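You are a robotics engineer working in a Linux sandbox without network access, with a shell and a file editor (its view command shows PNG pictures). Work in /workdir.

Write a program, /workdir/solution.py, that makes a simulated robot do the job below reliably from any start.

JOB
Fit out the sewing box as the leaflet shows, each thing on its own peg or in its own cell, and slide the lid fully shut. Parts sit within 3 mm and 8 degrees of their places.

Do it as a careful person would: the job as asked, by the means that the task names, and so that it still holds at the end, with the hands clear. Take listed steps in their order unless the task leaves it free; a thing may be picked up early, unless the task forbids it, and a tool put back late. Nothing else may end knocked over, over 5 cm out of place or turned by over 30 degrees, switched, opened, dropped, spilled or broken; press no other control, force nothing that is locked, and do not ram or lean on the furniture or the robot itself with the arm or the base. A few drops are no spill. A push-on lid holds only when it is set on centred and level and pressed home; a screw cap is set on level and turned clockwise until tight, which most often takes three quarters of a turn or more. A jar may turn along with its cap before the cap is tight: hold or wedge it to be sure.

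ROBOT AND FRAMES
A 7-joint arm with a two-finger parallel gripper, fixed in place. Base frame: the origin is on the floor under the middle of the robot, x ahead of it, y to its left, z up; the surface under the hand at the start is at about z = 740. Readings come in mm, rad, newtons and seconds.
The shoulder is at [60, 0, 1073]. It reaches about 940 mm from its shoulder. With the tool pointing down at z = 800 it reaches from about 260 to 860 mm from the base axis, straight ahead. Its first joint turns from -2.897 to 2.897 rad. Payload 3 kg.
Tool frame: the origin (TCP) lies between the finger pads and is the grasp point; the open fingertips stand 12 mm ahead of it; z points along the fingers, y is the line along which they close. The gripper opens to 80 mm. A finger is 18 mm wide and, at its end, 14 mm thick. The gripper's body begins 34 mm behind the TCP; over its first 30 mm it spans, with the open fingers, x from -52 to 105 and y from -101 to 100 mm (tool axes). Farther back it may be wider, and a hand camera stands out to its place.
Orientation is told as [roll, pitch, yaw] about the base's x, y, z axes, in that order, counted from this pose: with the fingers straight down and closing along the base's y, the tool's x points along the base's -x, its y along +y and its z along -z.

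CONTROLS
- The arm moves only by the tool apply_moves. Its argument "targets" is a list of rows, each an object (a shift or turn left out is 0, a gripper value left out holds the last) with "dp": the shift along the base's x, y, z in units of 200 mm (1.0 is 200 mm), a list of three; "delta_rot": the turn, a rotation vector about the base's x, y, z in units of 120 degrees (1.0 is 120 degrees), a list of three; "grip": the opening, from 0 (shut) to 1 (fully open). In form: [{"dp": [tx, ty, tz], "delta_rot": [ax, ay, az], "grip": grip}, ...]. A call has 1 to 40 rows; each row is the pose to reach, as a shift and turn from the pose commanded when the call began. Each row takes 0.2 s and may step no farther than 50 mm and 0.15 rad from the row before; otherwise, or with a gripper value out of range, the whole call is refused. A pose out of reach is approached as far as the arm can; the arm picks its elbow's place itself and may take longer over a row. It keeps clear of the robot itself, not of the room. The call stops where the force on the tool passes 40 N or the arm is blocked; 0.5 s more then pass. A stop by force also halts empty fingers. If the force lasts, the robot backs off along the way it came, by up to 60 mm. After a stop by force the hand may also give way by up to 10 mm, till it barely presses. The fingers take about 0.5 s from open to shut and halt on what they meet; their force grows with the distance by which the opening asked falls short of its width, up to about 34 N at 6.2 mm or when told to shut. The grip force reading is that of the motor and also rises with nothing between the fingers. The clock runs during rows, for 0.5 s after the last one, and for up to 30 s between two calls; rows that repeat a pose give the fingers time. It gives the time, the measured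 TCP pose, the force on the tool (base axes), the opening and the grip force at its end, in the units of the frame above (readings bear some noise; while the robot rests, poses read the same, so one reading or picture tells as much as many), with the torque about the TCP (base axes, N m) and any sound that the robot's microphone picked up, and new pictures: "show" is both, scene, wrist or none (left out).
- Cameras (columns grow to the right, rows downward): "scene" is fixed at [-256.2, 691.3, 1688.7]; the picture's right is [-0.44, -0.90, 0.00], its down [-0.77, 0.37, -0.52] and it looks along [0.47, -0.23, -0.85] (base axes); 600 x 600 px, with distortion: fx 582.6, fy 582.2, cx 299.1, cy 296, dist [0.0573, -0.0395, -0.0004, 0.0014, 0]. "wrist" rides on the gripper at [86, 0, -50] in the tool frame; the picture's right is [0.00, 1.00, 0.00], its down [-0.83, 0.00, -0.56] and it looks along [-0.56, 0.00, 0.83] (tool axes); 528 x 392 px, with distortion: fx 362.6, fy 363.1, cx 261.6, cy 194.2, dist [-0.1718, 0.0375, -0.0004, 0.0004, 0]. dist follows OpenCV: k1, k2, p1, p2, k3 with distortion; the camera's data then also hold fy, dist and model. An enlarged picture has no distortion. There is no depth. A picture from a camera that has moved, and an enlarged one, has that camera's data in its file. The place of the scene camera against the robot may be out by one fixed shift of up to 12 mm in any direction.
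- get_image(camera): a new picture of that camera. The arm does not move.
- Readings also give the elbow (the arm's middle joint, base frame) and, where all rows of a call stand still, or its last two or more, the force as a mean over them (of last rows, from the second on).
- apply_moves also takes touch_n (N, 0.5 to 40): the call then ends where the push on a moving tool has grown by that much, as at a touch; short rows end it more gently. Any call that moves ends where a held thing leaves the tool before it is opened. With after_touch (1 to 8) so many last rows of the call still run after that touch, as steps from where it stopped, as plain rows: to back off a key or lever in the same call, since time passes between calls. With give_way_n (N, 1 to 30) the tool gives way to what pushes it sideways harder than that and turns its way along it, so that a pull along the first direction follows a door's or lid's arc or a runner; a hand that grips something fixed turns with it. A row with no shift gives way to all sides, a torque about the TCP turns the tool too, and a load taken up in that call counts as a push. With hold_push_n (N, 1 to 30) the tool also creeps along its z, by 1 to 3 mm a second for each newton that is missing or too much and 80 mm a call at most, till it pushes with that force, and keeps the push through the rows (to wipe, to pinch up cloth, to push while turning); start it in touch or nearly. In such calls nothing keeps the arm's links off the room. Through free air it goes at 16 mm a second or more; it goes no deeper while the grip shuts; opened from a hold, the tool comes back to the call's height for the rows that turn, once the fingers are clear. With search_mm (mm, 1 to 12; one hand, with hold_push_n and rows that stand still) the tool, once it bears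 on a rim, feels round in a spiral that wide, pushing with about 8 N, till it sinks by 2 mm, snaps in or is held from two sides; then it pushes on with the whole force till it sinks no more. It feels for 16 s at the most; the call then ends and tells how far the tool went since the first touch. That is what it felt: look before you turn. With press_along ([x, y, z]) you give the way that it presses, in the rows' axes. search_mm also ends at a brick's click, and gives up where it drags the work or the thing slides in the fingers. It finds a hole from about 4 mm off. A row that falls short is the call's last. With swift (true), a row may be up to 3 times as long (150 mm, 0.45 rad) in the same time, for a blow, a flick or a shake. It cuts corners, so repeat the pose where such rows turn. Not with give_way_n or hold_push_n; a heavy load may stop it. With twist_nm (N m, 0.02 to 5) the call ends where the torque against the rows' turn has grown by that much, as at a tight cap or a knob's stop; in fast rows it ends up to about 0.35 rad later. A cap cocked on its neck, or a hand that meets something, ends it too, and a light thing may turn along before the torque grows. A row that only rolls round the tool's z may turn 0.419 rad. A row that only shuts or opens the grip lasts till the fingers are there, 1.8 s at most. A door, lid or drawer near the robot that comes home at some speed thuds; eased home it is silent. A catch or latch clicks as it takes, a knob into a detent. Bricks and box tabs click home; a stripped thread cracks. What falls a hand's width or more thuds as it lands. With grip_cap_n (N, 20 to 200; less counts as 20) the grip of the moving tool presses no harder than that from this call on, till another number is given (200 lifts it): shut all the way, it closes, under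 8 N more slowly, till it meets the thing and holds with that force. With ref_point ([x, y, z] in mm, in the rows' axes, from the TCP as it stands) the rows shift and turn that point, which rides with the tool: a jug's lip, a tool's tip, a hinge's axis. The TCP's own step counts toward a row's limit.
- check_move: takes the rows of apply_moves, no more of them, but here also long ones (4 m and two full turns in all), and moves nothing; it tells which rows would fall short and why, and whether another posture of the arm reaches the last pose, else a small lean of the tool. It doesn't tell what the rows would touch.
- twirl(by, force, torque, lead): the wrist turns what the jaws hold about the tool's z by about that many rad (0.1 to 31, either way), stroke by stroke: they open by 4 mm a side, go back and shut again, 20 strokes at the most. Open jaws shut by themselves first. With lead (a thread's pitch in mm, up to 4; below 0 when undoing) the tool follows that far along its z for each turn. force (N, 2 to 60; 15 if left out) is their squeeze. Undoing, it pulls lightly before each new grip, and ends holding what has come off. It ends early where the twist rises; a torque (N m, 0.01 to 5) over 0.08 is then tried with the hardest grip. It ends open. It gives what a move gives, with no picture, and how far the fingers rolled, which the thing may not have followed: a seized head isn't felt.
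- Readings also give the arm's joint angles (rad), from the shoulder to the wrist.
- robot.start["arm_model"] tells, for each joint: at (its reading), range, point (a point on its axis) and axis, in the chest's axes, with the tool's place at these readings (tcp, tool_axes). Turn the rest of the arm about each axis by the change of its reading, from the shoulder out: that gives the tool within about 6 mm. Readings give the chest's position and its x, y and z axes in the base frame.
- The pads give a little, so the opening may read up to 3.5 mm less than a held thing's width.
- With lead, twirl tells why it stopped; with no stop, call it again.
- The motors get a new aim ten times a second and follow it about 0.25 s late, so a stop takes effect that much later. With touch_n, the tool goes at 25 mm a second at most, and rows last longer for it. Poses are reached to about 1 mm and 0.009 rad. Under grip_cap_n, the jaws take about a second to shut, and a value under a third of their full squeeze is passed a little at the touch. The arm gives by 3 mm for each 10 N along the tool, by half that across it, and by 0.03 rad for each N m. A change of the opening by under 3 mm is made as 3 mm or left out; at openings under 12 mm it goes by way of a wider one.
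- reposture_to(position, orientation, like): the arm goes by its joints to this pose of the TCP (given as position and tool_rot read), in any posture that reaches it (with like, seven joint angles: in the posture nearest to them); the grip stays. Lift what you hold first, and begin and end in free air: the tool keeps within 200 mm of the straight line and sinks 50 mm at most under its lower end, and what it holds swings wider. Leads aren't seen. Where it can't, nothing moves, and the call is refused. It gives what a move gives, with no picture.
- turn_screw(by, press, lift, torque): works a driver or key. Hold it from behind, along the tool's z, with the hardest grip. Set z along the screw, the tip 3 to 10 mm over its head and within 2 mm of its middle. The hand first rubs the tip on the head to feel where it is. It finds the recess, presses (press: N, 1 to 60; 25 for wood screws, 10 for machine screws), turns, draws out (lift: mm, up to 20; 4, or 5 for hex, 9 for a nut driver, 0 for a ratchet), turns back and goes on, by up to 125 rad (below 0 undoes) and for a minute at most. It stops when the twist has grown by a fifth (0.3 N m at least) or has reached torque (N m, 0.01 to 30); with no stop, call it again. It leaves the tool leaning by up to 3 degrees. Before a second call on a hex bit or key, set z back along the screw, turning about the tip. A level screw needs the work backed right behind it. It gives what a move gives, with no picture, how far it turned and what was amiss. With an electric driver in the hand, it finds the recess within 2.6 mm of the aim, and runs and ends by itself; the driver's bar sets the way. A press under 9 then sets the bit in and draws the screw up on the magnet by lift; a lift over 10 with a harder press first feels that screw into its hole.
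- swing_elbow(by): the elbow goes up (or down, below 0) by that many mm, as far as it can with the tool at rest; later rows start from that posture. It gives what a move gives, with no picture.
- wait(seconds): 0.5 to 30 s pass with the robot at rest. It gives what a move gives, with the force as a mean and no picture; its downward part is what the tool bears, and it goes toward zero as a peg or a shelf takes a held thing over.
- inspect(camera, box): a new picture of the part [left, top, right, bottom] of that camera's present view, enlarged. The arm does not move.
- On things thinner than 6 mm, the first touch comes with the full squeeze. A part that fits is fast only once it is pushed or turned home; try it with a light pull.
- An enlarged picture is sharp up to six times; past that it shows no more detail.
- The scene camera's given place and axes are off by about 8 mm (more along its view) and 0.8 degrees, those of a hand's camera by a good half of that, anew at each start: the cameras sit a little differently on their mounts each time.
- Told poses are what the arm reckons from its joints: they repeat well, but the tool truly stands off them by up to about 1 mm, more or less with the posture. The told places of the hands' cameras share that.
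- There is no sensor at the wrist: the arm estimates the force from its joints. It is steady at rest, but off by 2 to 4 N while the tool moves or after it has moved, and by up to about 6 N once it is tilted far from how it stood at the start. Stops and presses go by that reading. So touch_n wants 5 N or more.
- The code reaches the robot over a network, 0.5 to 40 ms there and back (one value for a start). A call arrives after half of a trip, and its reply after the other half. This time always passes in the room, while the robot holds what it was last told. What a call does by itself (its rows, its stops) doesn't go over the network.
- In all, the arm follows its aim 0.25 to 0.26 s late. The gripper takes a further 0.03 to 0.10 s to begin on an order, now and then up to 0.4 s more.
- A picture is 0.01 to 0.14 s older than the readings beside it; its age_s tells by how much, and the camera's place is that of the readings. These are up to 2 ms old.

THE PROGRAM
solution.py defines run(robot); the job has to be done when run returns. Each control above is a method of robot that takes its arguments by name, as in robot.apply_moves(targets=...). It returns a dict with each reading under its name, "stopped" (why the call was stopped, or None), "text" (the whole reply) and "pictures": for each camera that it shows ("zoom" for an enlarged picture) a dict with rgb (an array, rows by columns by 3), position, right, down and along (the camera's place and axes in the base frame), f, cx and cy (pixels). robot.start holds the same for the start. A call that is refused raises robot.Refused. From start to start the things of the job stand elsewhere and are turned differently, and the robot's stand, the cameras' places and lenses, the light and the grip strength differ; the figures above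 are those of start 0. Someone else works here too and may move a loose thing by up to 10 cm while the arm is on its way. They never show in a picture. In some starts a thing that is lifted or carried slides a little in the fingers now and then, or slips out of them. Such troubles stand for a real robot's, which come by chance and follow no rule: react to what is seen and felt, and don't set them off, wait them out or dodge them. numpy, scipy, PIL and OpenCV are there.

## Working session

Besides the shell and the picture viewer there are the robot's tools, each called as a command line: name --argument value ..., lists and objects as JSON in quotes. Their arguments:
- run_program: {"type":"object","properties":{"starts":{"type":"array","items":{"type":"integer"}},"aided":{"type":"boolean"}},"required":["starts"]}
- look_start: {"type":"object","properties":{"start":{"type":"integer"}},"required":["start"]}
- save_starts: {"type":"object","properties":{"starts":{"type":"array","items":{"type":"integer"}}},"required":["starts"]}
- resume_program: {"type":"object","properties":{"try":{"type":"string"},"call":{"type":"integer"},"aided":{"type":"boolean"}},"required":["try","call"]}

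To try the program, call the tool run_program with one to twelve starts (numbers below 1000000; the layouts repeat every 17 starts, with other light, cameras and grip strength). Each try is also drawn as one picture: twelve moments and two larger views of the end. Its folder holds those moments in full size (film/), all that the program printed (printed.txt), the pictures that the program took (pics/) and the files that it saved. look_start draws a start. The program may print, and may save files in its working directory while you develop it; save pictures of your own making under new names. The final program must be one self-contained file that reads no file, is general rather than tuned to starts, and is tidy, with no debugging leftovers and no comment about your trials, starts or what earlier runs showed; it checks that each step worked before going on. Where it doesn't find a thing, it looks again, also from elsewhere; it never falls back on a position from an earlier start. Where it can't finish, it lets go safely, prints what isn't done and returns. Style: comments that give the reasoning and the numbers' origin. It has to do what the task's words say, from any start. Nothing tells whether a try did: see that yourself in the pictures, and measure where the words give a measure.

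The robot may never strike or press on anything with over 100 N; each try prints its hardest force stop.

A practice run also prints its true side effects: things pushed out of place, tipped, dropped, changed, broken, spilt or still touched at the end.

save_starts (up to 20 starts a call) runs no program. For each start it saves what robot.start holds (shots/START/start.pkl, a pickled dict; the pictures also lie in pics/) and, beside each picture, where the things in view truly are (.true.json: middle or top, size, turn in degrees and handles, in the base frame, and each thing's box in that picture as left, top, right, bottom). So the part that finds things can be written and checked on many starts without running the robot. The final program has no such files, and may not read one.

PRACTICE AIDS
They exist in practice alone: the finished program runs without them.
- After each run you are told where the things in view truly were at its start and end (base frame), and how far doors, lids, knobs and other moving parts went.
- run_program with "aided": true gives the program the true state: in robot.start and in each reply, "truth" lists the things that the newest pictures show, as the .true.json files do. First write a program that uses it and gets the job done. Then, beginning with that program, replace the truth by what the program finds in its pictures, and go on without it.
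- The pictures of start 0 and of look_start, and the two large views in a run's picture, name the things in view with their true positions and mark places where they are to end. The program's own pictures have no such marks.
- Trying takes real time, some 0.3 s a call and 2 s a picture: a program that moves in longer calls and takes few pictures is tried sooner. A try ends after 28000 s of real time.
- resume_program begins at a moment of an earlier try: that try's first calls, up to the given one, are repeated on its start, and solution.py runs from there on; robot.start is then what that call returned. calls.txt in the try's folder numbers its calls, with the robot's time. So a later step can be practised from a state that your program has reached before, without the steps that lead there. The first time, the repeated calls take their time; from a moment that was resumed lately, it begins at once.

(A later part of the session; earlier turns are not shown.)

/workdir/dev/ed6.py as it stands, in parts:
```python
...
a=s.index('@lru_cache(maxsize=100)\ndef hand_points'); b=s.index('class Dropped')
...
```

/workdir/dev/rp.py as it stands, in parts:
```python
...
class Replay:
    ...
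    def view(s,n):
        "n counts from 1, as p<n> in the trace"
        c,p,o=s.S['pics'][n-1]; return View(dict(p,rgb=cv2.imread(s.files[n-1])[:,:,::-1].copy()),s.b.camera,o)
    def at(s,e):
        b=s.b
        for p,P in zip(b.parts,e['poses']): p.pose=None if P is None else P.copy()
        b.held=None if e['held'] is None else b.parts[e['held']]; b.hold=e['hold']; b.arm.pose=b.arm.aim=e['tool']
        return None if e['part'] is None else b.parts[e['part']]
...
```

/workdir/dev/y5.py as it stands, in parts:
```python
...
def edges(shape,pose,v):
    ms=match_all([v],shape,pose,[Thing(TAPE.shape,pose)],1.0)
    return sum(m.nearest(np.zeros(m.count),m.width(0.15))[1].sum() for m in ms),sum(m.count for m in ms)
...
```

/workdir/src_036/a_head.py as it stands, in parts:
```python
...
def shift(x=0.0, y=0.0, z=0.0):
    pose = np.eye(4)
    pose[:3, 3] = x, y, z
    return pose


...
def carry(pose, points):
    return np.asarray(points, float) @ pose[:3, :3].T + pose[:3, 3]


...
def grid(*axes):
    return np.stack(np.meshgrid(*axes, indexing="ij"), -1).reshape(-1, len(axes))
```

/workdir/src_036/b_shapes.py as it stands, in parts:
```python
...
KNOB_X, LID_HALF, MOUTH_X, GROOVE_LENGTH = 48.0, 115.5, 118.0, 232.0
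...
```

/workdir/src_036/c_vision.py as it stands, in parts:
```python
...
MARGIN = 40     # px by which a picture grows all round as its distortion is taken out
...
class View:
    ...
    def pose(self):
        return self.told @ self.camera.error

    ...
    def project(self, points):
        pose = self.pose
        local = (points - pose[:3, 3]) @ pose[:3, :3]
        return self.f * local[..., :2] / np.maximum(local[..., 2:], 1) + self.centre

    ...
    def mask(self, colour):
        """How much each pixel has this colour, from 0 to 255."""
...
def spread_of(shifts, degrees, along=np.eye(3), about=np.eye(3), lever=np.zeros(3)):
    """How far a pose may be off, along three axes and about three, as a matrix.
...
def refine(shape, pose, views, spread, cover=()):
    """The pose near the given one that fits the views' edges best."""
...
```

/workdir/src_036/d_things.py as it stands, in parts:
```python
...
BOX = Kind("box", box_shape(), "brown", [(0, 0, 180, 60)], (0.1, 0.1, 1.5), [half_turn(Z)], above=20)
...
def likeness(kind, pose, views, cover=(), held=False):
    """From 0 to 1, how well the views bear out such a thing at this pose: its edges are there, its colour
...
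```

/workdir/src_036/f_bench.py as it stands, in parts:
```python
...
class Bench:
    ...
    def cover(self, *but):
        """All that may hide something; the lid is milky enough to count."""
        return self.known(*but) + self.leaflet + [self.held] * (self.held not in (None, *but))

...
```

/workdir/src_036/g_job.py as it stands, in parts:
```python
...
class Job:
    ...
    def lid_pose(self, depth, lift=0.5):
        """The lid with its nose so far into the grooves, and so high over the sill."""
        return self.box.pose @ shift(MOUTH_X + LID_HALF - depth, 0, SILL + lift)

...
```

```bash
cd /workdir && cat src/f_bench.py
```

```text
# ------------------------------------------------------------------- bench

class Stuck(Exception):
    """The job can't go on; the text tells why."""


def aimed(point, yaw, pitch, far):
    """The tool pose that puts a point in the middle of the wrist picture, so far away."""
    return shift(*point) @ turn(Z, yaw) @ turn(Y, pitch) @ DOWN @ shift(*-carry(MOUNT, far * Z))


class Bench:
    """What is known of the table and the things on it, and the ways to look and move there."""

    def __init__(self, robot, box, lid, others):
        self.robot, self.arm, self.camera, self.scene = robot, Arm(robot), Camera(), Camera()
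        self.box, self.lid, self.parts = box, lid, [box, lid, *others]
        self.board = None
        self.ground, self.leaflet, self.clutter = [], [], []
        self.held, self.hold = None, None       # the part in the fingers and its pose in the tool frame

    def known(self, *but):
        """The parts that stand somewhere known; one in the fingers doesn't count."""
        return [part for part in self.parts if part.pose is not None and part not in (self.held, *but)]

    def things(self, *but):
        return self.known(*but) + self.leaflet + self.clutter

    def obstacles(self, *but):
        return self.ground + self.things(*but)

    def cover(self, *but):
        """All that may hide something; the lid is milky enough to count."""
        return self.known(*but) + self.leaflet + [self.held] * (self.held not in (None, *but))

    def in_box(self, points, margin=0):
        """Which points are in, over or within the margin of the box."""
        return (abs(carry(inv(self.box.pose), points)[..., :2]) - margin < (118, 75.5)).all(-1)

    def on_table(self, points):
        """Which points lie where a part may be: on the table, within 16 cm of the board."""
        x, y, _ = carry(inv(self.board), points).T
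        return (abs(x) < BOARD_HALF[0] + 160) & (y > -BOARD_HALF[1] - 50) & (y < BOARD_HALF[1] + 160)

    # ---- moving

    def has_room(self, tools, mm, fine=False):
        """At which tool poses the open hand and its load have so much room."""
        obstacles = self.obstacles()
        room = clearance(obstacles, tools, OPEN, fine, mm)
        if self.held:
            load = np.array([carry(tool @ self.hold, self.held.shape.skin) for tool in tools])
            room = np.minimum(room, distance(obstacles, load, mm).min(1))
        return room >= mm

    def travel(self, goal, opening=None):
        """Up, across and down to a pose, as low as leaves 12 mm of room; tells whether it got there.
        If the arm's posture is in the way, it is tried once more from a fresh one."""
        arm = self.arm
        for _ in range(2):
            arm.unwind()
            least_span = min(480, span(arm.aim[:3, 3]), span(goal[:3, 3]))
            for high in max(arm.aim[2, 3], goal[2, 3]) + np.arange(0, 400, 20):
                start, end = raised(arm.aim, high), raised(goal, high)
                tools = np.array(route(start, end, 15, least_span))
                if self.has_room(tools, 12).all() and self.has_room(tools, 12, fine=True).all():
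                    break
            stride, poses = 30 if self.held else 45, []
            for a, b in itertools.pairwise([arm.aim, start, end, goal]):
                if not np.allclose(a, b):
                    # The arm lags behind: a repeated row keeps it from cutting the corner.
                    poses += route(a, b, stride, least_span) + [b]
            arrived = arm.follow(poses, opening)
            if not arm.stalled:
                break
        return arrived

    # ---- looking

    def snap(self):
        view = View(self.robot.get_image(camera="wrist")["pictures"]["wrist"], self.camera, self.arm.opening)
        if self.held:
            self.held.pose = view.tool @ self.hold
        return view

    def view_from(self, goal):
        self.travel(goal, None if self.held else OPEN)
        return self.snap()

    def overview(self, point, yaw, pitch, far):
        """A view from high above, with less pitch where the arm couldn't reach so far."""
        goals = np.array([aimed(point, yaw, less, far) for less in np.arange(pitch, -30, -3)])
        return self.view_from(goals[np.maximum(strain(goals), 6).argmin()])

    def survey(self, swing=0):
        """Two rows of four views that overlap and cover the board and 15 cm round it."""
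        yaw = heading(self.board[:3, 1]) + swing
        spots = [(x, -80, 30, 340) for x in (345, 115, -115, -345)]
        spots += [(x, 170, 25, 370) for x in (-345, -115, 115, 345)]
        return [self.overview(carry(self.board, (x, y, 5)), yaw, pitch, far) for x, y, pitch, far in spots]

    def look_at(self, points, far, cover, count=2):
        """Views of these points from different sides, chosen to hide little of them."""
        centre, views = points.mean(0), []
        goals = np.array([aimed(centre, yaw, pitch, far * factor) for yaw, pitch, factor
                          in grid(np.arange(0, 360, 20), (-20, -5, 10, 25), (1, 1.4))])
        eyes = (goals @ MOUNT)[:, :3, 3]
        costs = strain(goals) + 6 * (norm(eyes - centre, axis=1) / far - 1)
        costs[~self.has_room(goals, 20)] = np.inf
        for thing in cover:
            if norm(thing.middle - centre) < thing.shape.radius + 100:
                back = inv(thing.pose)
                costs += [15 * thing.shape.hides(carry(back, points), carry(back, eye)).mean() for eye in eyes]
        # Long edges tell nothing along their length, so the views have to differ across a thing.
        extent = np.cov(points.T, bias=True) + 80 * np.eye(3)
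        sights = unit((eyes - centre) @ np.linalg.cholesky(inv(extent)))
        while len(views) < count and np.isfinite(costs.min()):
            best = (costs + abs(spin(goals) - spin(self.arm.aim)) / 60).argmin()
            views.append(self.view_from(goals[best]))
            costs += 12 * ramp(sights @ sights[best], np.cos(0.8), np.cos(0.25))
        return views

    def look_at_part(self, part, pose):
        points = carry(pose, part.kind.core[:16])
        return self.look_at(points, 145 + 0.9 * part.shape.radius, self.cover(part))

    def find(self, part, views, near=None, radius=np.inf, wanted=1):
        """Where in the views this part may be, as (likeness, pose), best first."""
        others, cover, top = self.things(part), self.cover(part), self.board[2, 3] + BOARD_HEIGHT

        def allowed(points, inside=False):
            close = True if near is None else norm((points - near)[:, :2], axis=1) < radius
            right_side = True if part in (self.box, self.lid) else self.in_box(points) == inside
            return close & right_side & self.on_table(points) & (distance(others, points, 1) > 0)

        found = search(part.kind, views, [top - 3], allowed, cover, wanted)
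        if near is not None and part is self.lid:
            found += search(part.kind, views, [top + SILL + 4], allowed, cover)
        elif near is not None and part is not self.box:
            if self.in_box(near, 40):
                # In the box it may lie on the floor, on the block or on top of a peg; a big thing on the rim too.
                levels = top + np.linspace(FLOOR, RIM if part.shape.radius > 40 else PEG_TOP, 3)
                found += search(part.kind, views, levels, lambda points: allowed(points, True), cover)
            if not any(score > SURE for score, _ in found):     # it may lie on the lid, the holder or another part
                found += search(part.kind, views, [top + 4, top + 18], allowed, cover)
        return distinct(part.kind, found)

    def fit(self, part, views):
        """The part's likeness and pose in the views, if it is about where it is thought to be."""
        cover, spread = self.cover(part), spread_of(1.5, min(4, 90 / part.shape.radius))
        return best_variant(part.kind, refine(part.shape, part.pose, views, spread, cover), views, cover)

    def confirm(self, part, views):
        """The fit of a pose that came from other views, and so is no chance fit of these.  In the
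        box that earns it a bonus: among its own colours a true thing shows a likeness of only 0.25."""
        score, pose = self.fit(part, views)
        return score * (1.35 if part not in (self.box, self.lid) and self.in_box(part.middle) else 1), pose

    def guesses(self, part):
        """Places where the part may be, from ever wider searches."""
        if part.pose is not None:
            last = np.r_[part.middle[:2], self.board[2, 3]]
            yield part.pose
            if part is not self.box and self.in_box(last, 10):
                # What falls over the box stays near, but its walls hide much.
                around = last + grid([-25, 25], [-25, 25], [FLOOR + 20])
                views = self.look_at(around, 170 + part.shape.radius, self.cover(part), 3)
                yield from [pose for _, pose in self.find(part, views, last, 55)[:3]]
            yield from [pose for _, pose in self.find(part, self.look_at(last[None], 300, []), last)[:2]]
        for swing in (90, 0):
            yield from [pose for _, pose in self.find(part, self.survey(swing))[:3]]
            if part is not self.box:
                views = self.look_at(self.box.middle[None], 230 + swing / 2, [], 3)
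                yield from [pose for _, pose in self.find(part, views, self.box.middle, 140)[:2]]

    def locate(self, part):
        """Measure a part from close by, after searching for it if need be.
        Gives the views that show it; none if it isn't found."""
        before = np.eye(4) if part.pose is None else part.pose
        for guess in self.guesses(part):
            part.pose = guess
            views, expected = self.look_at_part(part, guess), part.middle
            if part is not self.box and self.in_box(expected):
                self.track(self.box, views)
            found = [self.confirm(part, views)] + ([self.fit_base(part, views)] if part is self.box else [])
            if best_of(found)[0] < 0.6:
                found += self.find(part, views, expected, 25 + 0.3 * part.shape.radius)
            if best_of(found)[0] < LIKELY:
                found += self.find(part, views, expected)
            score, pose = best_of(found)
            if score > LIKELY and norm(carry(pose, part.shape.middle) - expected) > 25:
                part.pose = pose
                views = self.look_at_part(part, pose)
                score, pose = self.confirm(part, views)
            if score > LIKELY:
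                part.pose = part.kind.nearest(pose, before)
                return views
        part.pose = None
        return []

    def find_tab(self, tape, views):
        """Turn the tape measure's pose so that x points to its metal tab; False if that doesn't
        show.  The tab is a gap in the yellow of the case, in views that face it."""
        tab, spins = grid([25.7, 27], [-2.2, 0, 2.2], [6.5, 9, 11.5]), stances((0, 0, 360, 180))
        votes, seen = np.zeros((2, len(spins)))

        def tally(views):
            for view, (i, spun) in itertools.product(views, enumerate(spins)):
                pose = tape.pose @ spun
                eye = carry(inv(pose), view.eye)
                if abs(heading(eye - tab[0])) < 50:
                    points = carry(pose, tab[tape.shape.hides(tab, 2 * tab[0] - eye, 1)])
                    pixels = view.project(points[view.sees(points, self.cover())])
                    votes[i] += (1 - 2 / 255 * sample(view.mask("yellow"), pixels)).sum()
                    seen[i] += len(pixels)
            return views

        def face(i):
            flank = carry(tape.pose @ spins[i], [(18.2, -17.5, 4), (25.2, 0, 4), (18.2, 17.5, 4)])
            return tally(self.look_at(flank, 160, self.cover(), 1))

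        views = list(tally(views))
        for i in (0, 60, 120, 30, 90, 150, *range(15, 180, 30)):
            if votes.max() < 4 and seen[i] < 4:
                views += face(i)
        views += face(votes.argmax())
        tape.pose = tape.pose @ spins[votes.argmax()]
        align_tab(tape, views)
        return votes.max() >= 4

    def fit_base(self, base, views):
        """Likeness and pose of the box, the block or the holder, which are light and get shoved a little.
        Rightly placed, the box has a likeness of about 0.65, but slid along its walls still up to 0.5."""
        cover, fits = self.cover(base), []
        shoves = sorted(grid(*[range(-21, 22, 7)] * 2), key=norm) if base is self.box else [(0, 0)]
        for mm, shove, handicap in ((1.2, (0, 0), 1), *((3, shove, 0.9) for shove in shoves)):
            spread = spread_of((mm, mm, 0.4), (0.02, 0.02, mm / 3))
            pose = refine(base.shape, base.pose @ shift(*shove), views, spread, cover)
            fits.append((handicap * likeness(base.kind, pose, views, cover), pose))
            if len(fits) > 1 and best_of(fits)[0] > 0.55:
                break
        return best_of(fits)

    def track(self, part, views):
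        """Follow a base; tells whether the views show it near where it was.  The block is half hidden."""
        score, pose = self.fit_base(part, views)
        seen = score > (SURE if part is self.box else 0.2)
        if seen:
            self.move(part, pose)
        return seen

    def move(self, base, pose):
        """Note a new pose of a base; what is in the box has gone along."""
        change = pose @ inv(base.pose)
        for part in self.known(base) if base is self.box else []:
            if self.in_box(part.middle):
                part.pose = change @ part.pose
        base.pose = pose

    def relocate(self, base):
        """Measure a base anew, wherever it is now."""
        before = base.pose
        found = self.locate(base)
        after, base.pose = base.pose, before
        if not found:
            raise Stuck(f"the {base.kind.name} is no longer in sight")
        self.move(base, after)

    def follow_bases(self, bases, views):
        for base in bases:
            if not self.track(base, views):
                self.relocate(base)

    def watch_box(self):
        """An enlarged view of the box from the fixed camera."""
        whole = View(self.robot.start["pictures"]["scene"], self.scene)
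        middle, half = whole.project(self.box.middle) - MARGIN, 190 * whole.scale(self.box.middle)
        corners = np.clip(np.r_[middle - half, middle + half], 0, whole.rgb.shape[0] - 2 * MARGIN)
        reply = self.robot.inspect(camera="scene", box=[int(c) for c in corners])
        return View(reply["pictures"]["zoom"], self.scene)

    def box_marks(self, watch):
        """Points, 4 mm apart, at which a watch shows the box's wood or what is in it."""
        points = carry(self.box.pose, grid(np.arange(-135, 136, 4), np.arange(-92, 93, 4), [DIVIDER_HEIGHT]))
        warm = np.maximum.reduce([watch.mask(colour) for colour in ("brown", "wood", "red", "yellow")])
        return points[sample(cv2.dilate(warm, np.ones((5, 5))), watch.project(points)) > 128]

    def clear_watch(self):
        """A watch that shows a fair share of the box's 2400 marks; the elbow may have to get out of the way."""
        for mm in (-70, -70, 300):
            if len(self.box_marks(watch := self.watch_box())) > 600:
                return watch
            self.arm.swing_elbow(mm)
        return self.watch_box()

    def box_shift(self, before, after):
        """The way that the box has gone between two watches, by matching its marks.
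        The fixed camera is off by a centimetre or two, but that doesn't change."""
        points = self.box_marks(before)
        tones = sample(before.tones, before.project(points))

        def unlike(way):
            moved = sample(after.tones, after.project(points + way))
            return np.minimum(norm(moved - tones, axis=1), 3).sum()

        rough = min(grid(*[np.arange(-100, 101, 4)] * 2, [0]), key=unlike)
        way = min(rough + grid(*[np.arange(-3, 4)] * 2, [0]), key=unlike)
        return way * (unlike(way) < 0.8 * unlike(np.zeros(3)))

    # ---- taking stock

    def rough_board(self):
        """The board as the fixed camera shows it, good to about 3 cm."""
        picture = self.robot.start["pictures"]["scene"]
        for yaw in (0, 40, -80):
            if yaw:     # the arm may have hidden it
                self.arm.go(shift(*SHOULDER) @ turn(Z, yaw) @ shift(*-SHOULDER) @ self.arm.aim)
                picture = self.robot.get_image(camera="scene")["pictures"]["scene"]
            self.scene.balance([picture])
            board = find_board([View(picture, self.scene)], TABLE + BOARD_HEIGHT)
            if board is not None:
                return board
        raise Stuck("the blue board is not in sight")

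    def find_box(self, views):
        """Find the box, and on it calibrate the wrist camera."""
        top = self.board[2, 3] + BOARD_HEIGHT
        rough = [guess for view in views for guess in propose(BOX, BOX.usual, view, top, self.on_table, ())]
        for _, pose, _ in sorted(rough, key=lambda guess: -guess[0])[:3]:
            middle = carry(pose, BOX.shape.middle)
            around = [self.overview(middle, bearing(middle) + yaw, pitch, 290)
                      for yaw, pitch in ((-75, 5), (-40, 35), (0, -10), (45, 30), (90, 0), (130, 25))]
            # Views with the box off their middle keep its heading apart from the camera's roll.
            around += [view for view in views if view.sees(carry(pose, BOX.shape.edges[:, :3])).mean() > 0.4]
            fits = []
            for start in (pose, pose @ half_turn(Z)):       # only the low sill tells its ends apart
                self.camera.error = np.eye(4)
                fitted = calibrate(self.camera, BOX.shape, calibrate(self.camera, BOX.shape, start, around), around)
                fits.append((likeness(BOX, fitted, around), (fitted, self.camera.error)))
            score, (pose, self.camera.error) = best_of(fits)
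            # A good camera gives 0.67 here, and half of that with the ends mistaken.
            if score > 0.37:
                self.camera.clarity = min(1.0, score / 0.67) ** 1.3
                return pose
        raise Stuck("the sewing box is not in sight")

    def take_stock(self):
        """Find everything before anything is moved, so that the hand can keep clear of it."""
        self.board = self.rough_board()
        views = self.survey()
        self.camera.balance([{"rgb": view.rgb} for view in views])
        self.box.pose = self.find_box(views)
        self.board = find_board(views, self.box.pose[2, 3])
        if self.board is None:
            raise Stuck("the blue board is not in sight")
        table = Shape(1).solid((-900, 900), (-600, 600), (-200, 0))
        self.ground = [Thing(board_shape(), self.board), Thing(table, self.board)]
        self.leaflet, self.clutter = find_leaflet(views[4:], self.board), find_clutter(views, self.board)
        # Big things first: they hide the small ones.
        kinds = sorted({part.kind for part in self.parts[1:]},
                       key=lambda kind: (kind is not RACK, -kind.shape.radius, kind.name))
        sure = [self.box]
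        for kind in kinds:
            parts = [part for part in self.parts if part.kind is kind]
            for part, (score, pose) in zip(parts, self.find(parts[0], views, wanted=len(parts))):
                part.pose = pose
                sure += [part] * bool(score > SURE)
        for part in self.parts:
            if part not in sure:
                self.locate(part)
```

```bash
cd /workdir && cat dev/rp.py; sed -n 284,336p src/g_job.py
```

```text
from lib import *
import cv2
exec(src('z'))
class Replay:
    def __init__(s,d):
        d=f'/workdir/runs/{d}'; s.S=S=pickle.load(open(d+'/trace.pkl','rb')); s.ev=S['events']
        s.files=[f for f in sorted(glob.glob(d+'/pics/*.png'),key=lambda f:int(f.split('/')[-1].split('_')[0])) if not f.split('/')[-1].startswith('000')]
        class R: start=pickle.load(open('/workdir/shots/0/start.pkl','rb'))
        s.job=Job(R()); s.b=b=s.job.bench; b.camera.error,b.camera.gains,b.camera.table_warmth=S['camera']; b.board=S['board']; b.camera.clarity=S.get('clarity',0.7 if 'start8' in d else 1.0)
        def mk(sol,pose):
            sh=Shape(1); sh.solids=sol; return Thing(sh,pose)
        b.ground,b.leaflet,b.clutter=[[mk(*t) for t in ts] for ts in S['extras']]
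    def view(s,n):
        "n counts from 1, as p<n> in the trace"
        c,p,o=s.S['pics'][n-1]; return View(dict(p,rgb=cv2.imread(s.files[n-1])[:,:,::-1].copy()),s.b.camera,o)
    def at(s,e):
        b=s.b
        for p,P in zip(b.parts,e['poses']): p.pose=None if P is None else P.copy()
        b.held=None if e['held'] is None else b.parts[e['held']]; b.hold=e['hold']; b.arm.pose=b.arm.aim=e['tool']
        return None if e['part'] is None else b.parts[e['part']]
    def event(s,pic,name=None): return [e for e in s.ev if e['pic']==pic and name in (None,e['name'])][0]
            way += route(way[-1] if way else arm.aim, home @ change @ inv(home) @ goal, 2.5 if z < 60 else 10)
        # The bevels need some push to guide it; it is down when it meets the floor.
        if arm.follow(way, touch_n=12):
            arm.feel(shift(z=-2) @ goal, touch=12)
        return arm.pose[2, 3] < goal[2, 3] + 8

    def set_in(self, part, place, tool):
        """Aim the held part by a picture and lower it by feel.  If it strikes something twice,
        it is tried a little to each side; a divider has no room for that."""
        arm, in_grooves = self.arm, part.kind in (LONG, SHORT) and place is part.place
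        for aside in [(0, 0)] * 2 + [(0, 1.2), (0, -1.2), (1.2, 0), (-1.2, 0)] * (not in_grooves):
            plan = self.aim_at(part, place, tool)
            if plan is None:
                break
            tool = plan.tools[0]
            goal = shift(*aside) @ tool
            arm.go(raised(goal, arm.aim[2, 3]))
            if (self.lower_divider(part, goal) if in_grooves
                    else arm.feel(goal, 25) or arm.pose[2, 3] < goal[2, 3] + 1.5):
                self.let_go(self.width + 4 + 2 * np.clip(plan.rooms[0] - 3, 0, 3))
                part.pose = place.pose
                return
        self.set_down(part)

    def set_down(self, part, plan=None):
        """Set the held part on a free spot, to be taken again from there."""
        arm, bench = self.arm, self.bench
        for _ in range(3):
            for tilt in (0, 90, None):
                if plan is None or np.isinf(plan.cost):
                    plan = Plan(self.parks(part, [Grip(inv(bench.hold), self.width)], tilt))
            if np.isinf(plan.cost):
                break
            planned = plan.tools[-1]
            goal = planned @ inv(plan.grip.pose)
            self.carry_to(shift(z=25 + part.shape.radius / 3) @ planned)
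            tool = part.kind.nearest(goal, planned @ bench.hold) @ inv(bench.hold)
            if not arm.stalled:
                arm.feel(raised(tool, arm.aim[2, 3]), 0)
                # 12 N level a divider that has pivoted between the pads.
                arm.feel(shift(z=-0.8) @ tool, touch=12)
            if not arm.stalled:
                self.let_go(self.width + 12)
                self.parked.add(part)
                return
            self.failed.append(planned)
            plan = None
        raise Stuck(f"there is no way to set the {part.kind.name} down")

    def drag(self, part, way):
        """Move a part along under the shut fingertips, which press 2.5 mm (about 8 N) into it; False if the
        hand has no room.  A lying part rolls along their face as far as along the floor.  They may be off
        its middle, or lean and bear on one edge, as long as it stays under them."""
```

```bash
cd /workdir/dev && cat > t84.py <<'E'
from rp import *
R=Replay('038_start84'); b=R.b
ims=[]
for pic in (161,163):
    e=[x for x in R.ev if x['pic']==pic][-1]; R.at(e)
    print(pic,[x['name'] for x in R.ev if x['pic']==pic], b.box.pose[:3,3])
for n in (160,161,162,163):
    v=R.view(n); im=v.rgb.copy()
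    e=[x for x in R.ev if x['pic']==(161 if n<162 else 163)][-1]; R.at(e)
    for p,c in ((b.box,(0,255,0)),(b.lid,(255,0,0))):
        pts=carry(p.pose,p.shape.edges[:,:3]); 
        for u,w in v.project(pts)-MARGIN*0: cv2.circle(im,(int(u),int(w)),1,c,-1)
    ims.append(im)
print([i.shape for i in ims])
cv2.imwrite('/workdir/v/a.png',np.vstack([np.hstack(ims[:2]),np.hstack(ims[2:])])[:,:,::-1])
E
OMP_NUM_THREADS=1 timeout 300 python3 t84.py
```

```text
161 ['track', 'locate'] [525.01 587.4  748.24]
163 ['track', 'locate'] [531.69 591.67 748.18]
[(472, 608, 3), (472, 608, 3), (472, 608, 3), (472, 608, 3)]
```

View /workdir/v/a.png

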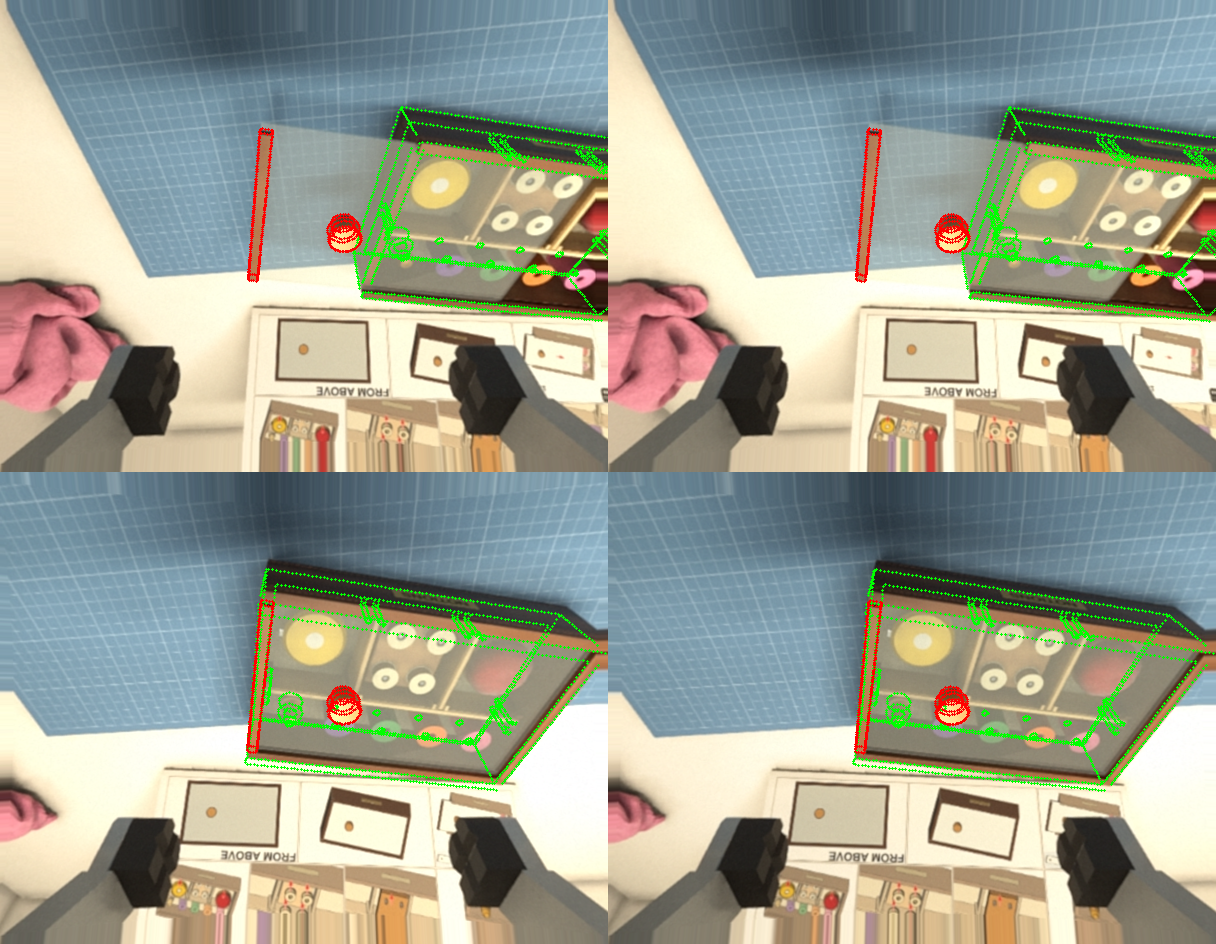

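```bash
cd /workdir && grep -n "def strain" -A42 src/e_arm.py; grep -n "^def likeness" -A48 src/c_vision.py src/d_things.py | cut -d- -f3- ; grep -n "^BOX\|^LID" -A6 src/*.py | cut -c1-170
```

```text
27:def strain(poses):
28-    """A cost for how awkward each tool pose is; infinite where it is out of reach.
29-
30-    By the arm's model the wrist's centre lies 207 mm behind the TCP and 88 mm toward the
31-    shoulder.  Upper arm (327 mm) and forearm (393 mm) keep it 205 to 719 mm from the shoulder.
32-    The wrist bends back by 33 degrees at most, and near straight the arm may wind it round.
33-    """
34-    def arccos(values):
35-        return np.degrees(np.arccos(np.clip(values, -1, 1)))
36-
37-    ahead = poses[..., :3, 2]
38-    wrist = poses[..., :3, 3] - 207 * ahead - SHOULDER
39-    wrist = wrist - 88 * unit(wrist - (wrist * ahead).sum(-1, keepdims=True) * ahead)
40-    reach, outward = norm(wrist, axis=-1), unit(wrist * (1, 1, 0))
41-    # Angles from straight up; the forearm's own axis lies 12 degrees off the line from elbow to wrist.
42-    forearm = arccos(wrist[..., 2] / reach) + arccos((393 ** 2 + reach ** 2 - 327 ** 2) / (786 * reach)) + 12
43-    bend = 180 - np.degrees(np.arctan2((ahead * outward).sum(-1), -ahead[..., 2])) - forearm
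44-    tilt, roll, turned = arccos(-ahead[..., 2]), arccos(poses[..., 2, 1]) - 90, abs(spin(poses))
45-    cost = (tilt / 25) ** 2 + (roll / 12) ** 2 + 4 * (
46-        ramp(reach, 665, 710) + ramp(reach, 275, 220) + ramp(turned, 110, 150) + ramp(bend, 10, -25))
47-    return np.where((reach > 710) | (reach < 220) | (turned > 150) | (tilt > 58) | (bend < -30), np.inf, cost)
48-
49-
50-def route(start, end, stride, least_span=0):
51-    """Poses on the way to end, at most stride mm and 0.13 rad apart: straight, but bowed out round
52-    the robot to the least span.  The hand turns that way round which keeps the last joint in its range."""
53-    leans = [rotvec(turn(Z, twist(pose)) @ DOWN, pose) for pose in (start, end)]
54-    count = 1
55-    while True:
56-        poses = [start]
57-        for t in np.arange(1, count + 1) / count:
58-            point = (1 - t) * start[:3, 3] + t * end[:3, 3]
59-            point += unit((point - SHOULDER) * (1, 1, 0)) * max(0, least_span - span(point))
60-            upright = turn(Z, bearing(point) + 45 + (1 - t) * spin(start) + t * spin(end)) @ DOWN
61-            poses.append(nudge(upright, np.r_[point, (1 - t) * leans[0] + t * leans[1]], np.zeros(3)))
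62-        excess = max(max(norm((b - a)[:3, 3]) / stride, norm(rotvec(a, b)) / 0.13)
63-                     for a, b in itertools.pairwise(poses))
64-        if excess <= 1:
65-            return poses[1:]
66-        count = int(count * excess) + 1
67-
68-
69-def raised(pose, z):
src/d_things.py:224:def likeness(kind, pose, views, cover=(), held=False):
    """From 0 to 1, how well the views bear out such a thing at this pose: its edges are there, its colour
    fills it, and that colour ends at its contour.  Of a held thing the coloured part may be out of the picture."""
    edges, inside, outside = [], [np.ones(4 * held)], []
    for m in match_all(views, kind.shape, pose, cover, 1.0):
        # Edges of a rare direction count for more, or any two parallel lines would do.
        ways = np.rint(np.angle(m.normals @ [1, 1j]) * 4 / np.pi).astype(int) % 4
        shares = np.bincount(ways)[ways] ** -0.5
        weights = m.support() / m.view.camera.clarity
        edges.append(weights * shares / shares.mean())
        mask, core = m.view.mask(kind.colour), carry(pose, kind.core)
        inside.append(sample(mask, m.view.project(core[m.view.sees(core, cover)])) / 255)
        outside.append(1 - sample(mask, m.pixels + m.outward * (2 + m.scale))[m.outward.any(1)] / 255)
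    if not edges:
        return 0.0
    edges, inside, outside = map(np.concatenate, (edges, inside, outside))
    if len(inside) < 4 or len(outside) < 5:
        return 0.0
    return edges.sum() / (len(edges) + 10) * min(1.0, inside.mean() / 0.8) * (0.45 + 0.55 * outside.mean())


def odds_of(kind, pose, others):
    """A factor for the likeness of a pose: less upside down, and less yet in mid-air or inside something,
    give or take a fit's error.  Inside a thing of the same colour, it is that thing which has been seen."""
    if kind is LID:     # the box's shape has no grooves
        return 1
    points = carry(pose, kind.shape.edges[:, :3])
    foot = points[:, 2].min() - TABLE
    borne = -5 < foot < BOARD_HEIGHT + 5 or foot > 0 and distance(others, points - 4 * Z, 2).min() < 1
    inside = [other for other in others if (distance([other], points, 1) < -1.5).mean() > 0.1]
    if any(isinstance(other, Part) and other.kind.colour == kind.colour for other in inside):
        return 0.2
    return (1 if pose[2, 2] > -0.5 else 0.75 if kind is BLOCK else 0.9) * (1 if borne and not inside else 0.6)


def align_tab(tape, views):
    """Turn the tape measure's pose by up to 20 degrees, to where the views that face its tab show that best."""
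    def fit(pose):
        matches = match_all(facing, TAB, pose, [tape], 1.0)
        return sum(m.support().sum() for m in matches) / (20 + sum(m.count for m in matches))

    facing = [view for view in views if abs(heading(carry(inv(tape.pose), view.eye) - TAB.middle)) < 80]
    tape.pose = max((tape.pose @ turn(Z, degrees) for degrees in sorted(range(-20, 21), key=abs)), key=fit)


def propose(kind, count, view, level, allowed, cover):
    """Rough poses, with scores, where one view shows something like this kind resting
    at the given level in one of its first count stances; allowed(points) limits where."""
    mask, shape, probes = view.mask(kind.colour), kind.shape, kind.probes[:count]
src/d_things.py:148:BOX = Kind("box", box_shape(), "brown", [(0, 0, 180, 60)], (0.1, 0.1, 1.5), [half_turn(Z)], above=20)
src/d_things.py-149-RACK = Kind("divider holder", rack_shape(), "wood", [(0, 0, 180, 45)], (1, 1, 2))
src/d_things.py-150-# The knob is off the lid's middle: only pads before and behind it keep the nose from sinking.
src/d_things.py:151:LID = Kind("lid", lid_shape(), "brown",
src/d_things.py-152-           [(0, 0, 360, 120), (0, -12, 360, 60), (0, 12, 360, 60), (-22, 0, 360, 60), (22, 0, 360, 60)],
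src/d_things.py-153-           (4, 3, 1.5), above=3,
src/d_things.py-154-           grips=barrel_grips(23.8, 11.4, 22.1, range(-30, 31, 15), (90, 270), (KNOB_X, 0)))
src/d_things.py-155-LONG = Kind("long divider", divider_shape(LONG_HALF, (-SHORT_X, SHORT_X)), "wood",
src/d_things.py-156-            [(0, 0, 180, 72), (-90, 0, 180, 72), (-45, 0, 360, 120),
src/d_things.py-157-             *((roll, pitch, 360, 120) for roll in (0, -60, -90, -120) for pitch in (9, 18))],
```

```bash
cd /workdir/dev && cat > t84b.py <<'E'
from rp import *
R=Replay('038_start84'); b=R.b
e=[x for x in R.ev if x['pic']==161][-1]; R.at(e)
box0=b.box.pose.copy()
for pics,lidpose in (((160,161),None),((162,163),R.job.lid_pose(GROOVE_LENGTH))):
    b.box.pose=box0
    if lidpose is not None: b.lid.pose=lidpose
    views=[R.view(n) for n in pics]; cover=b.cover(b.box)
    out=[]
    for mm, shove in ((1.2,(0,0)),*((3,s) for s in sorted(grid(*[range(-7, 8, 7)] * 2), key=norm))):
        spread = spread_of((mm, mm, 0.4), (0.02, 0.02, mm / 3))
        pose = refine(BOX.shape, box0 @ shift(*shove), views, spread, cover)
        print(pics,mm,shove,(inv(box0)@pose)[:3,3].round(1),round(likeness(BOX,pose,views,cover),2))
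v=R.view(162)
cv2.imwrite('/workdir/v/a.png',np.hstack([cv2.resize(v.rgb[60:340,220:608,::-1],None,fx=2,fy=2),cv2.resize(cv2.cvtColor(v.mask('brown')[60:340,220:608].astype(np.uint8),cv2.COLOR_GRAY2BGR),None,fx=2,fy=2)]))
E
OMP_NUM_THREADS=1 timeout 300 python3 t84b.py
```

```text
(160, 161) 1.2 (0, 0) [-0.9  0.2 -0.2] 0.31
(160, 161) 3 [0 0] [-1.   0.2 -0.2] 0.31
(160, 161) 3 [-7  0] [-1.   0.2 -0.2] 0.31
(160, 161) 3 [ 0 -7] [-1.  -7.9 -0.3] 0.09
(160, 161) 3 [0 7] [-3.6  7.8  0. ] 0.38
(160, 161) 3 [7 0] [ 7.   0.2 -0.2] 0.22
(160, 161) 3 [-7 -7] [-4.8 -7.9 -0.3] 0.08
(160, 161) 3 [-7  7] [-1.1  7.8  0. ] 0.39
(160, 161) 3 [ 7 -7] [ 8.  -7.9 -0.3] 0.07
(160, 161) 3 [7 7] [5.8 7.8 0. ] 0.34
(162, 163) 1.2 (0, 0) [-0.4  0.2 -0.3] 0.49
(162, 163) 3 [0 0] [-0.4  0.2 -0.3] 0.49
(162, 163) 3 [-7  0] [-0.4  0.2 -0.3] 0.49
(162, 163) 3 [ 0 -7] [-0.3 -8.  -0.3] 0.16
(162, 163) 3 [0 7] [-0.2  7.9 -0. ] 0.55
(162, 163) 3 [7 0] [-0.4  0.2 -0.3] 0.49
(162, 163) 3 [-7 -7] [-1.1 -7.7 -0.9] 0.15
(162, 163) 3 [-7  7] [-0.2  7.9 -0.1] 0.55
(162, 163) 3 [ 7 -7] [-0.3 -8.  -0.3] 0.16
(162, 163) 3 [7 7] [ 7.8  8.1 -0.2] 0.25
```

View /workdir/v/a.png

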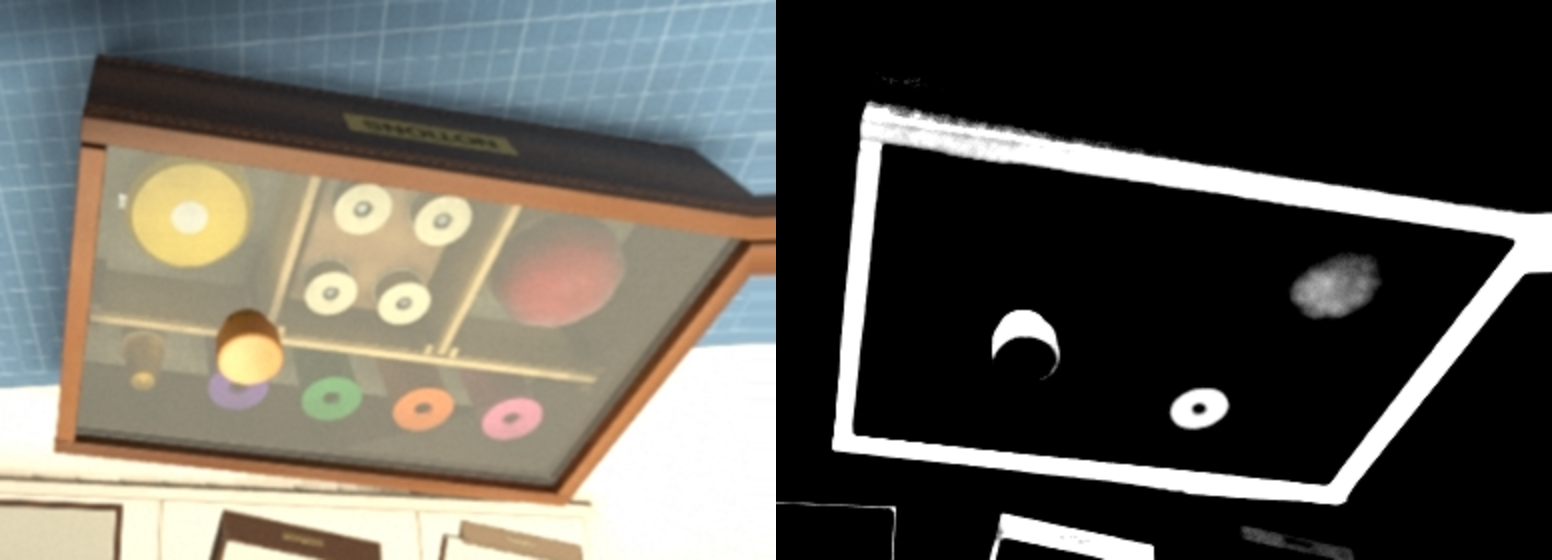

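```bash
cd /workdir && grep -n "^class Kind" -A62 src/d_things.py | cut -d- -f2- ; grep -n "^def box_shape" -A28 src/*.py | cut -d- -f3-; grep -n "^def lid_shape" -A12 src/*.py | cut -d- -f3-; grep -n '"brown"' -B2 -A3 src/c_vision.py; ls -d runs/*/trace.pkl | wc -l; ls -d runs/03*/trace.pkl | tr '\n' ' '
```

```text
96:class Kind:
    """What a sort of thing looks like, how it may rest and how it may be held.

    rests: the stances that a search tries; the first is the usual one.
    wobble: how far (degrees, about its own axes) it may be from the nearest of them.
    twins: half turns that only its small details tell from the true pose.
    alike: turns that make no difference to it.
    above: the height from which on it has its colour.
    """

    def __init__(self, name, shape, colour, rests, wobble=7, twins=(), alike=(), above=0, grips=()):
        self.name, self.shape, self.colour, self.all_grips = name, shape, colour, grips
        self.wobble, self.twins, self.alike = wobble, twins, list(alike) or [np.eye(4)]
        self.core = shape.core[shape.core[:, 2] > above][:40]
        self.stances = [self.grounded(stance) for stance in stances(*rests)]
        self.usual = rests[0][3]
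        self.is_round = self.usual == 1
        # For each stance a point near the middle, then a dozen more to test for colour.
        anchor = self.core[norm(self.core - self.core.mean(0), axis=1).argmin()]
        self.probes = np.array([carry(stance, np.vstack([anchor, self.core[:12]])) for stance in self.stances])

    @cached_property
    def grips(self):
        """Those of its grips at which the open hand is clear of the thing itself."""
        itself = [Thing(self.shape, np.eye(4))]
        return [grip for grip in self.all_grips if clearance(itself, grip.pose[None], grip.width + PLAY)[0] > 0.3]

    def grounded(self, stance):
        points = np.vstack([self.shape.edges[:, :3], self.shape.skin])
        return shift(z=-carry(stance, points)[:, 2].min()) @ stance

    def nearest(self, pose, other):
        """Of the poses that look like this one, the one turned least from the other.
        So the block's pins keep their order, and the hand makes no needless turn."""
        return min((pose @ same for same in self.alike), key=lambda p: norm(rotvec(other, p)))


UPRIGHT, LEANING = (0, 0, 0, 1), (20, 0, 360, 8)
SPOOL_RESTS = [UPRIGHT, LEANING, (44, 0, 360, 12), (70, 0, 360, 12), (90, 0, 180, 12)]
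SPINS = stances((0, 0, 360, 24))
TILTS, STEEP_TILTS = [-45, -30, -22, -15, -7, 0, 7, 15, 22, 30, 45], [52, 60, 68, 75, 80, 85, 90]


def spool_kind(name, colour, flange, thread, height, lip, bore):
    either_end = SPINS + [spin @ half_turn(Y, height / 2) for spin in SPINS]
    grips = (barrel_grips(2 * flange, 0, height, TILTS) + end_grips(flange, height)
             + waist_grips(2 * flange, height / 2, (0, height / 3), STEEP_TILTS))
    return Kind(name, spool_shape(flange, thread, height, lip, bore), colour, SPOOL_RESTS,
                alike=either_end, grips=grips)


DIVIDER_TURNS = [half_turn(axis, DIVIDER_HEIGHT / 2) for axis in (X, Y, Z)]
BOX = Kind("box", box_shape(), "brown", [(0, 0, 180, 60)], (0.1, 0.1, 1.5), [half_turn(Z)], above=20)
RACK = Kind("divider holder", rack_shape(), "wood", [(0, 0, 180, 45)], (1, 1, 2))
# The knob is off the lid's middle: only pads before and behind it keep the nose from sinking.
LID = Kind("lid", lid_shape(), "brown",
           [(0, 0, 360, 120), (0, -12, 360, 60), (0, 12, 360, 60), (-22, 0, 360, 60), (22, 0, 360, 60)],
           (4, 3, 1.5), above=3,
           grips=barrel_grips(23.8, 11.4, 22.1, range(-30, 31, 15), (90, 270), (KNOB_X, 0)))
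LONG = Kind("long divider", divider_shape(LONG_HALF, (-SHORT_X, SHORT_X)), "wood",
            [(0, 0, 180, 72), (-90, 0, 180, 72), (-45, 0, 360, 120),
             *((roll, pitch, 360, 120) for roll in (0, -60, -90, -120) for pitch in (9, 18))],
            (6, 2, 1.5), DIVIDER_TURNS,
src/b_shapes.py:189:def box_shape():
    box = Shape(3.0)
    for s in (-1, 1):
        box.line((-118, s * 75.5, RIM), (118, s * 75.5, RIM), Z, s * Y)
        box.line((-110, s * 67.5, RIM), (118, s * 67.5, RIM), Z, -s * Y)
        box.line((-110, s * 67.5, FLOOR), (110, s * 67.5, FLOOR), Z, -s * Y)
        box.line((s * 110, -67.5, FLOOR), (s * 110, 67.5, FLOOR), Z, -s * X)
        box.line((-118, s * 75.5, 0), (118, s * 75.5, 0), -Z, s * Y)
        box.line((s * 118, -75.5, 0), (s * 118, 75.5, 0), -Z, s * X)
        box.line((118, s * 67.5, RIM), (118, s * 75.5, RIM), Z, X)
        box.line((-114 + s * 4, -67.5, RIM), (-114 + s * 4, 67.5, RIM), Z, s * X)
        box.line((114 + s * 4, -67.5, SILL), (114 + s * 4, 67.5, SILL), Z, s * X)
        box.solid((-118, 118), (s * 67.5, s * 75.5), (0, RIM))
        box.solid((s * 110, s * 118), (-75.5, 75.5), (0, SILL if s > 0 else RIM))
        for t in (-1, 1):
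            box.line((t * 118, s * 75.5, 0), (t * 118, s * 75.5, SILL), t * X, s * Y, False)
            box.rib(lambda across, out, z, s=s, t=t: (s * (110 - out), LONG_Y + t * across, z), FLOOR, 39.5)
            box.rib(lambda across, out, z, s=s, t=t: (s * SHORT_X + t * across, out - 67.5, z), FLOOR, 39.5)
    for x in PEG_XS:
        box.lathe([(3, FLOOR), (3, PEG_TOP - 3), (1.8, PEG_TOP)], (x, PEG_Y), smooth=(1,))
    box.lathe([(11, FLOOR), (11, POST_SEAT), (5.5, POST_SEAT), (5.5, 32), (3.5, 36)],
              (POST_X, PEG_Y), smooth=(3,))
    return box.solid((-118, 118), (-75.5, 75.5), (0, FLOOR))


def spool_shape(flange, thread, height, lip, bore):
    spool = Shape(1.5).lathe([(flange, 0), (flange, lip), (thread, lip), (thread, height - lip),
                              (flange, height - lip), (flange, height)], smooth=(1, 2, 3, 4))
    return spool.ring(bore, height).ring(bore, 0, face=(0, -1), other=(0, -1))
src/b_shapes.py:256:def lid_shape():
    """The clear plate hardly shows: strip and knob tell its pose."""
    lid = Shape(2.0).brick((107.7, LID_HALF), (-66.3, 66.3), (3, 10))
    lid.solid((-LID_HALF, LID_HALF), (-70.7, 70.7), (0, 3))
    return lid.lathe([(8.7, 3), (8.7, 11.4), (11.9, 11.4), (11.9, 22.1), (11, 23.4)],
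                     (KNOB_X, 0), smooth=(1, 4))


def board_shape():
    x, y = BOARD_HALF
    return Shape(1).solid((-x, x), (-y, y), (0, BOARD_HEIGHT))


10-    "green": (100, 175, 0.30), "purple": (243, 290, 0.32), "brass": (20, 100, 0.35),
11-    "yellow": (39, 62, 0.45), "red": (345, 372, 0.45), "wood": (20, 46, 0.17),
12:    "brown": (-25, 38, 0.20), "deep blue": (195, 230, 0.30),
13-}
14-BOARD_BLUE = np.array([0.725, 0.99, 1.32])
15-PLAN_HALF, PLAN_STEP = 1200, 2
102
runs/030_start34/trace.pkl runs/030_start35/trace.pkl runs/030_start36/trace.pkl runs/030_start38/trace.pkl runs/030_start43/trace.pkl runs/030_start44/trace.pkl runs/031_start65/trace.pkl runs/031_start66/trace.pkl runs/031_start67/trace.pkl runs/031_start68/trace.pkl runs/031_start69/trace.pkl runs/031_start70/trace.pkl runs/031_start71/trace.pkl runs/031_start72/trace.pkl runs/031_start73/trace.pkl runs/031_start74/trace.pkl runs/031_start75/trace.pkl runs/031_start76/trace.pkl runs/032_start34/trace.pkl runs/032_start36/trace.pkl runs/032_start38/trace.pkl runs/032_start41/trace.pkl runs/032_start43/trace.pkl runs/032_start49/trace.pkl runs/033_start34/trace.pkl runs/033_start36/trace.pkl runs/033_start41/trace.pkl runs/033_start49/trace.pkl runs/034_start35/trace.pkl runs/034_start38/trace.pkl runs/034_start43/trace.pkl runs/034_start50/trace.pkl runs/035_start18/trace.pkl runs/035_start23/trace.pkl runs/035_start24/trace.pkl runs/035_start29/trace.pkl runs/035_start37/trace.pkl runs/035_start46/trace.pkl runs/036_start48/trace.pkl runs/036_start51/trace.pkl runs/036_start53/trace.pkl runs/036_start55/trace.pkl runs/036_start58/trace.pkl runs/036_start63/trace.pkl runs/038_start80/trace.pkl runs/038_start84/trace.pkl 
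```

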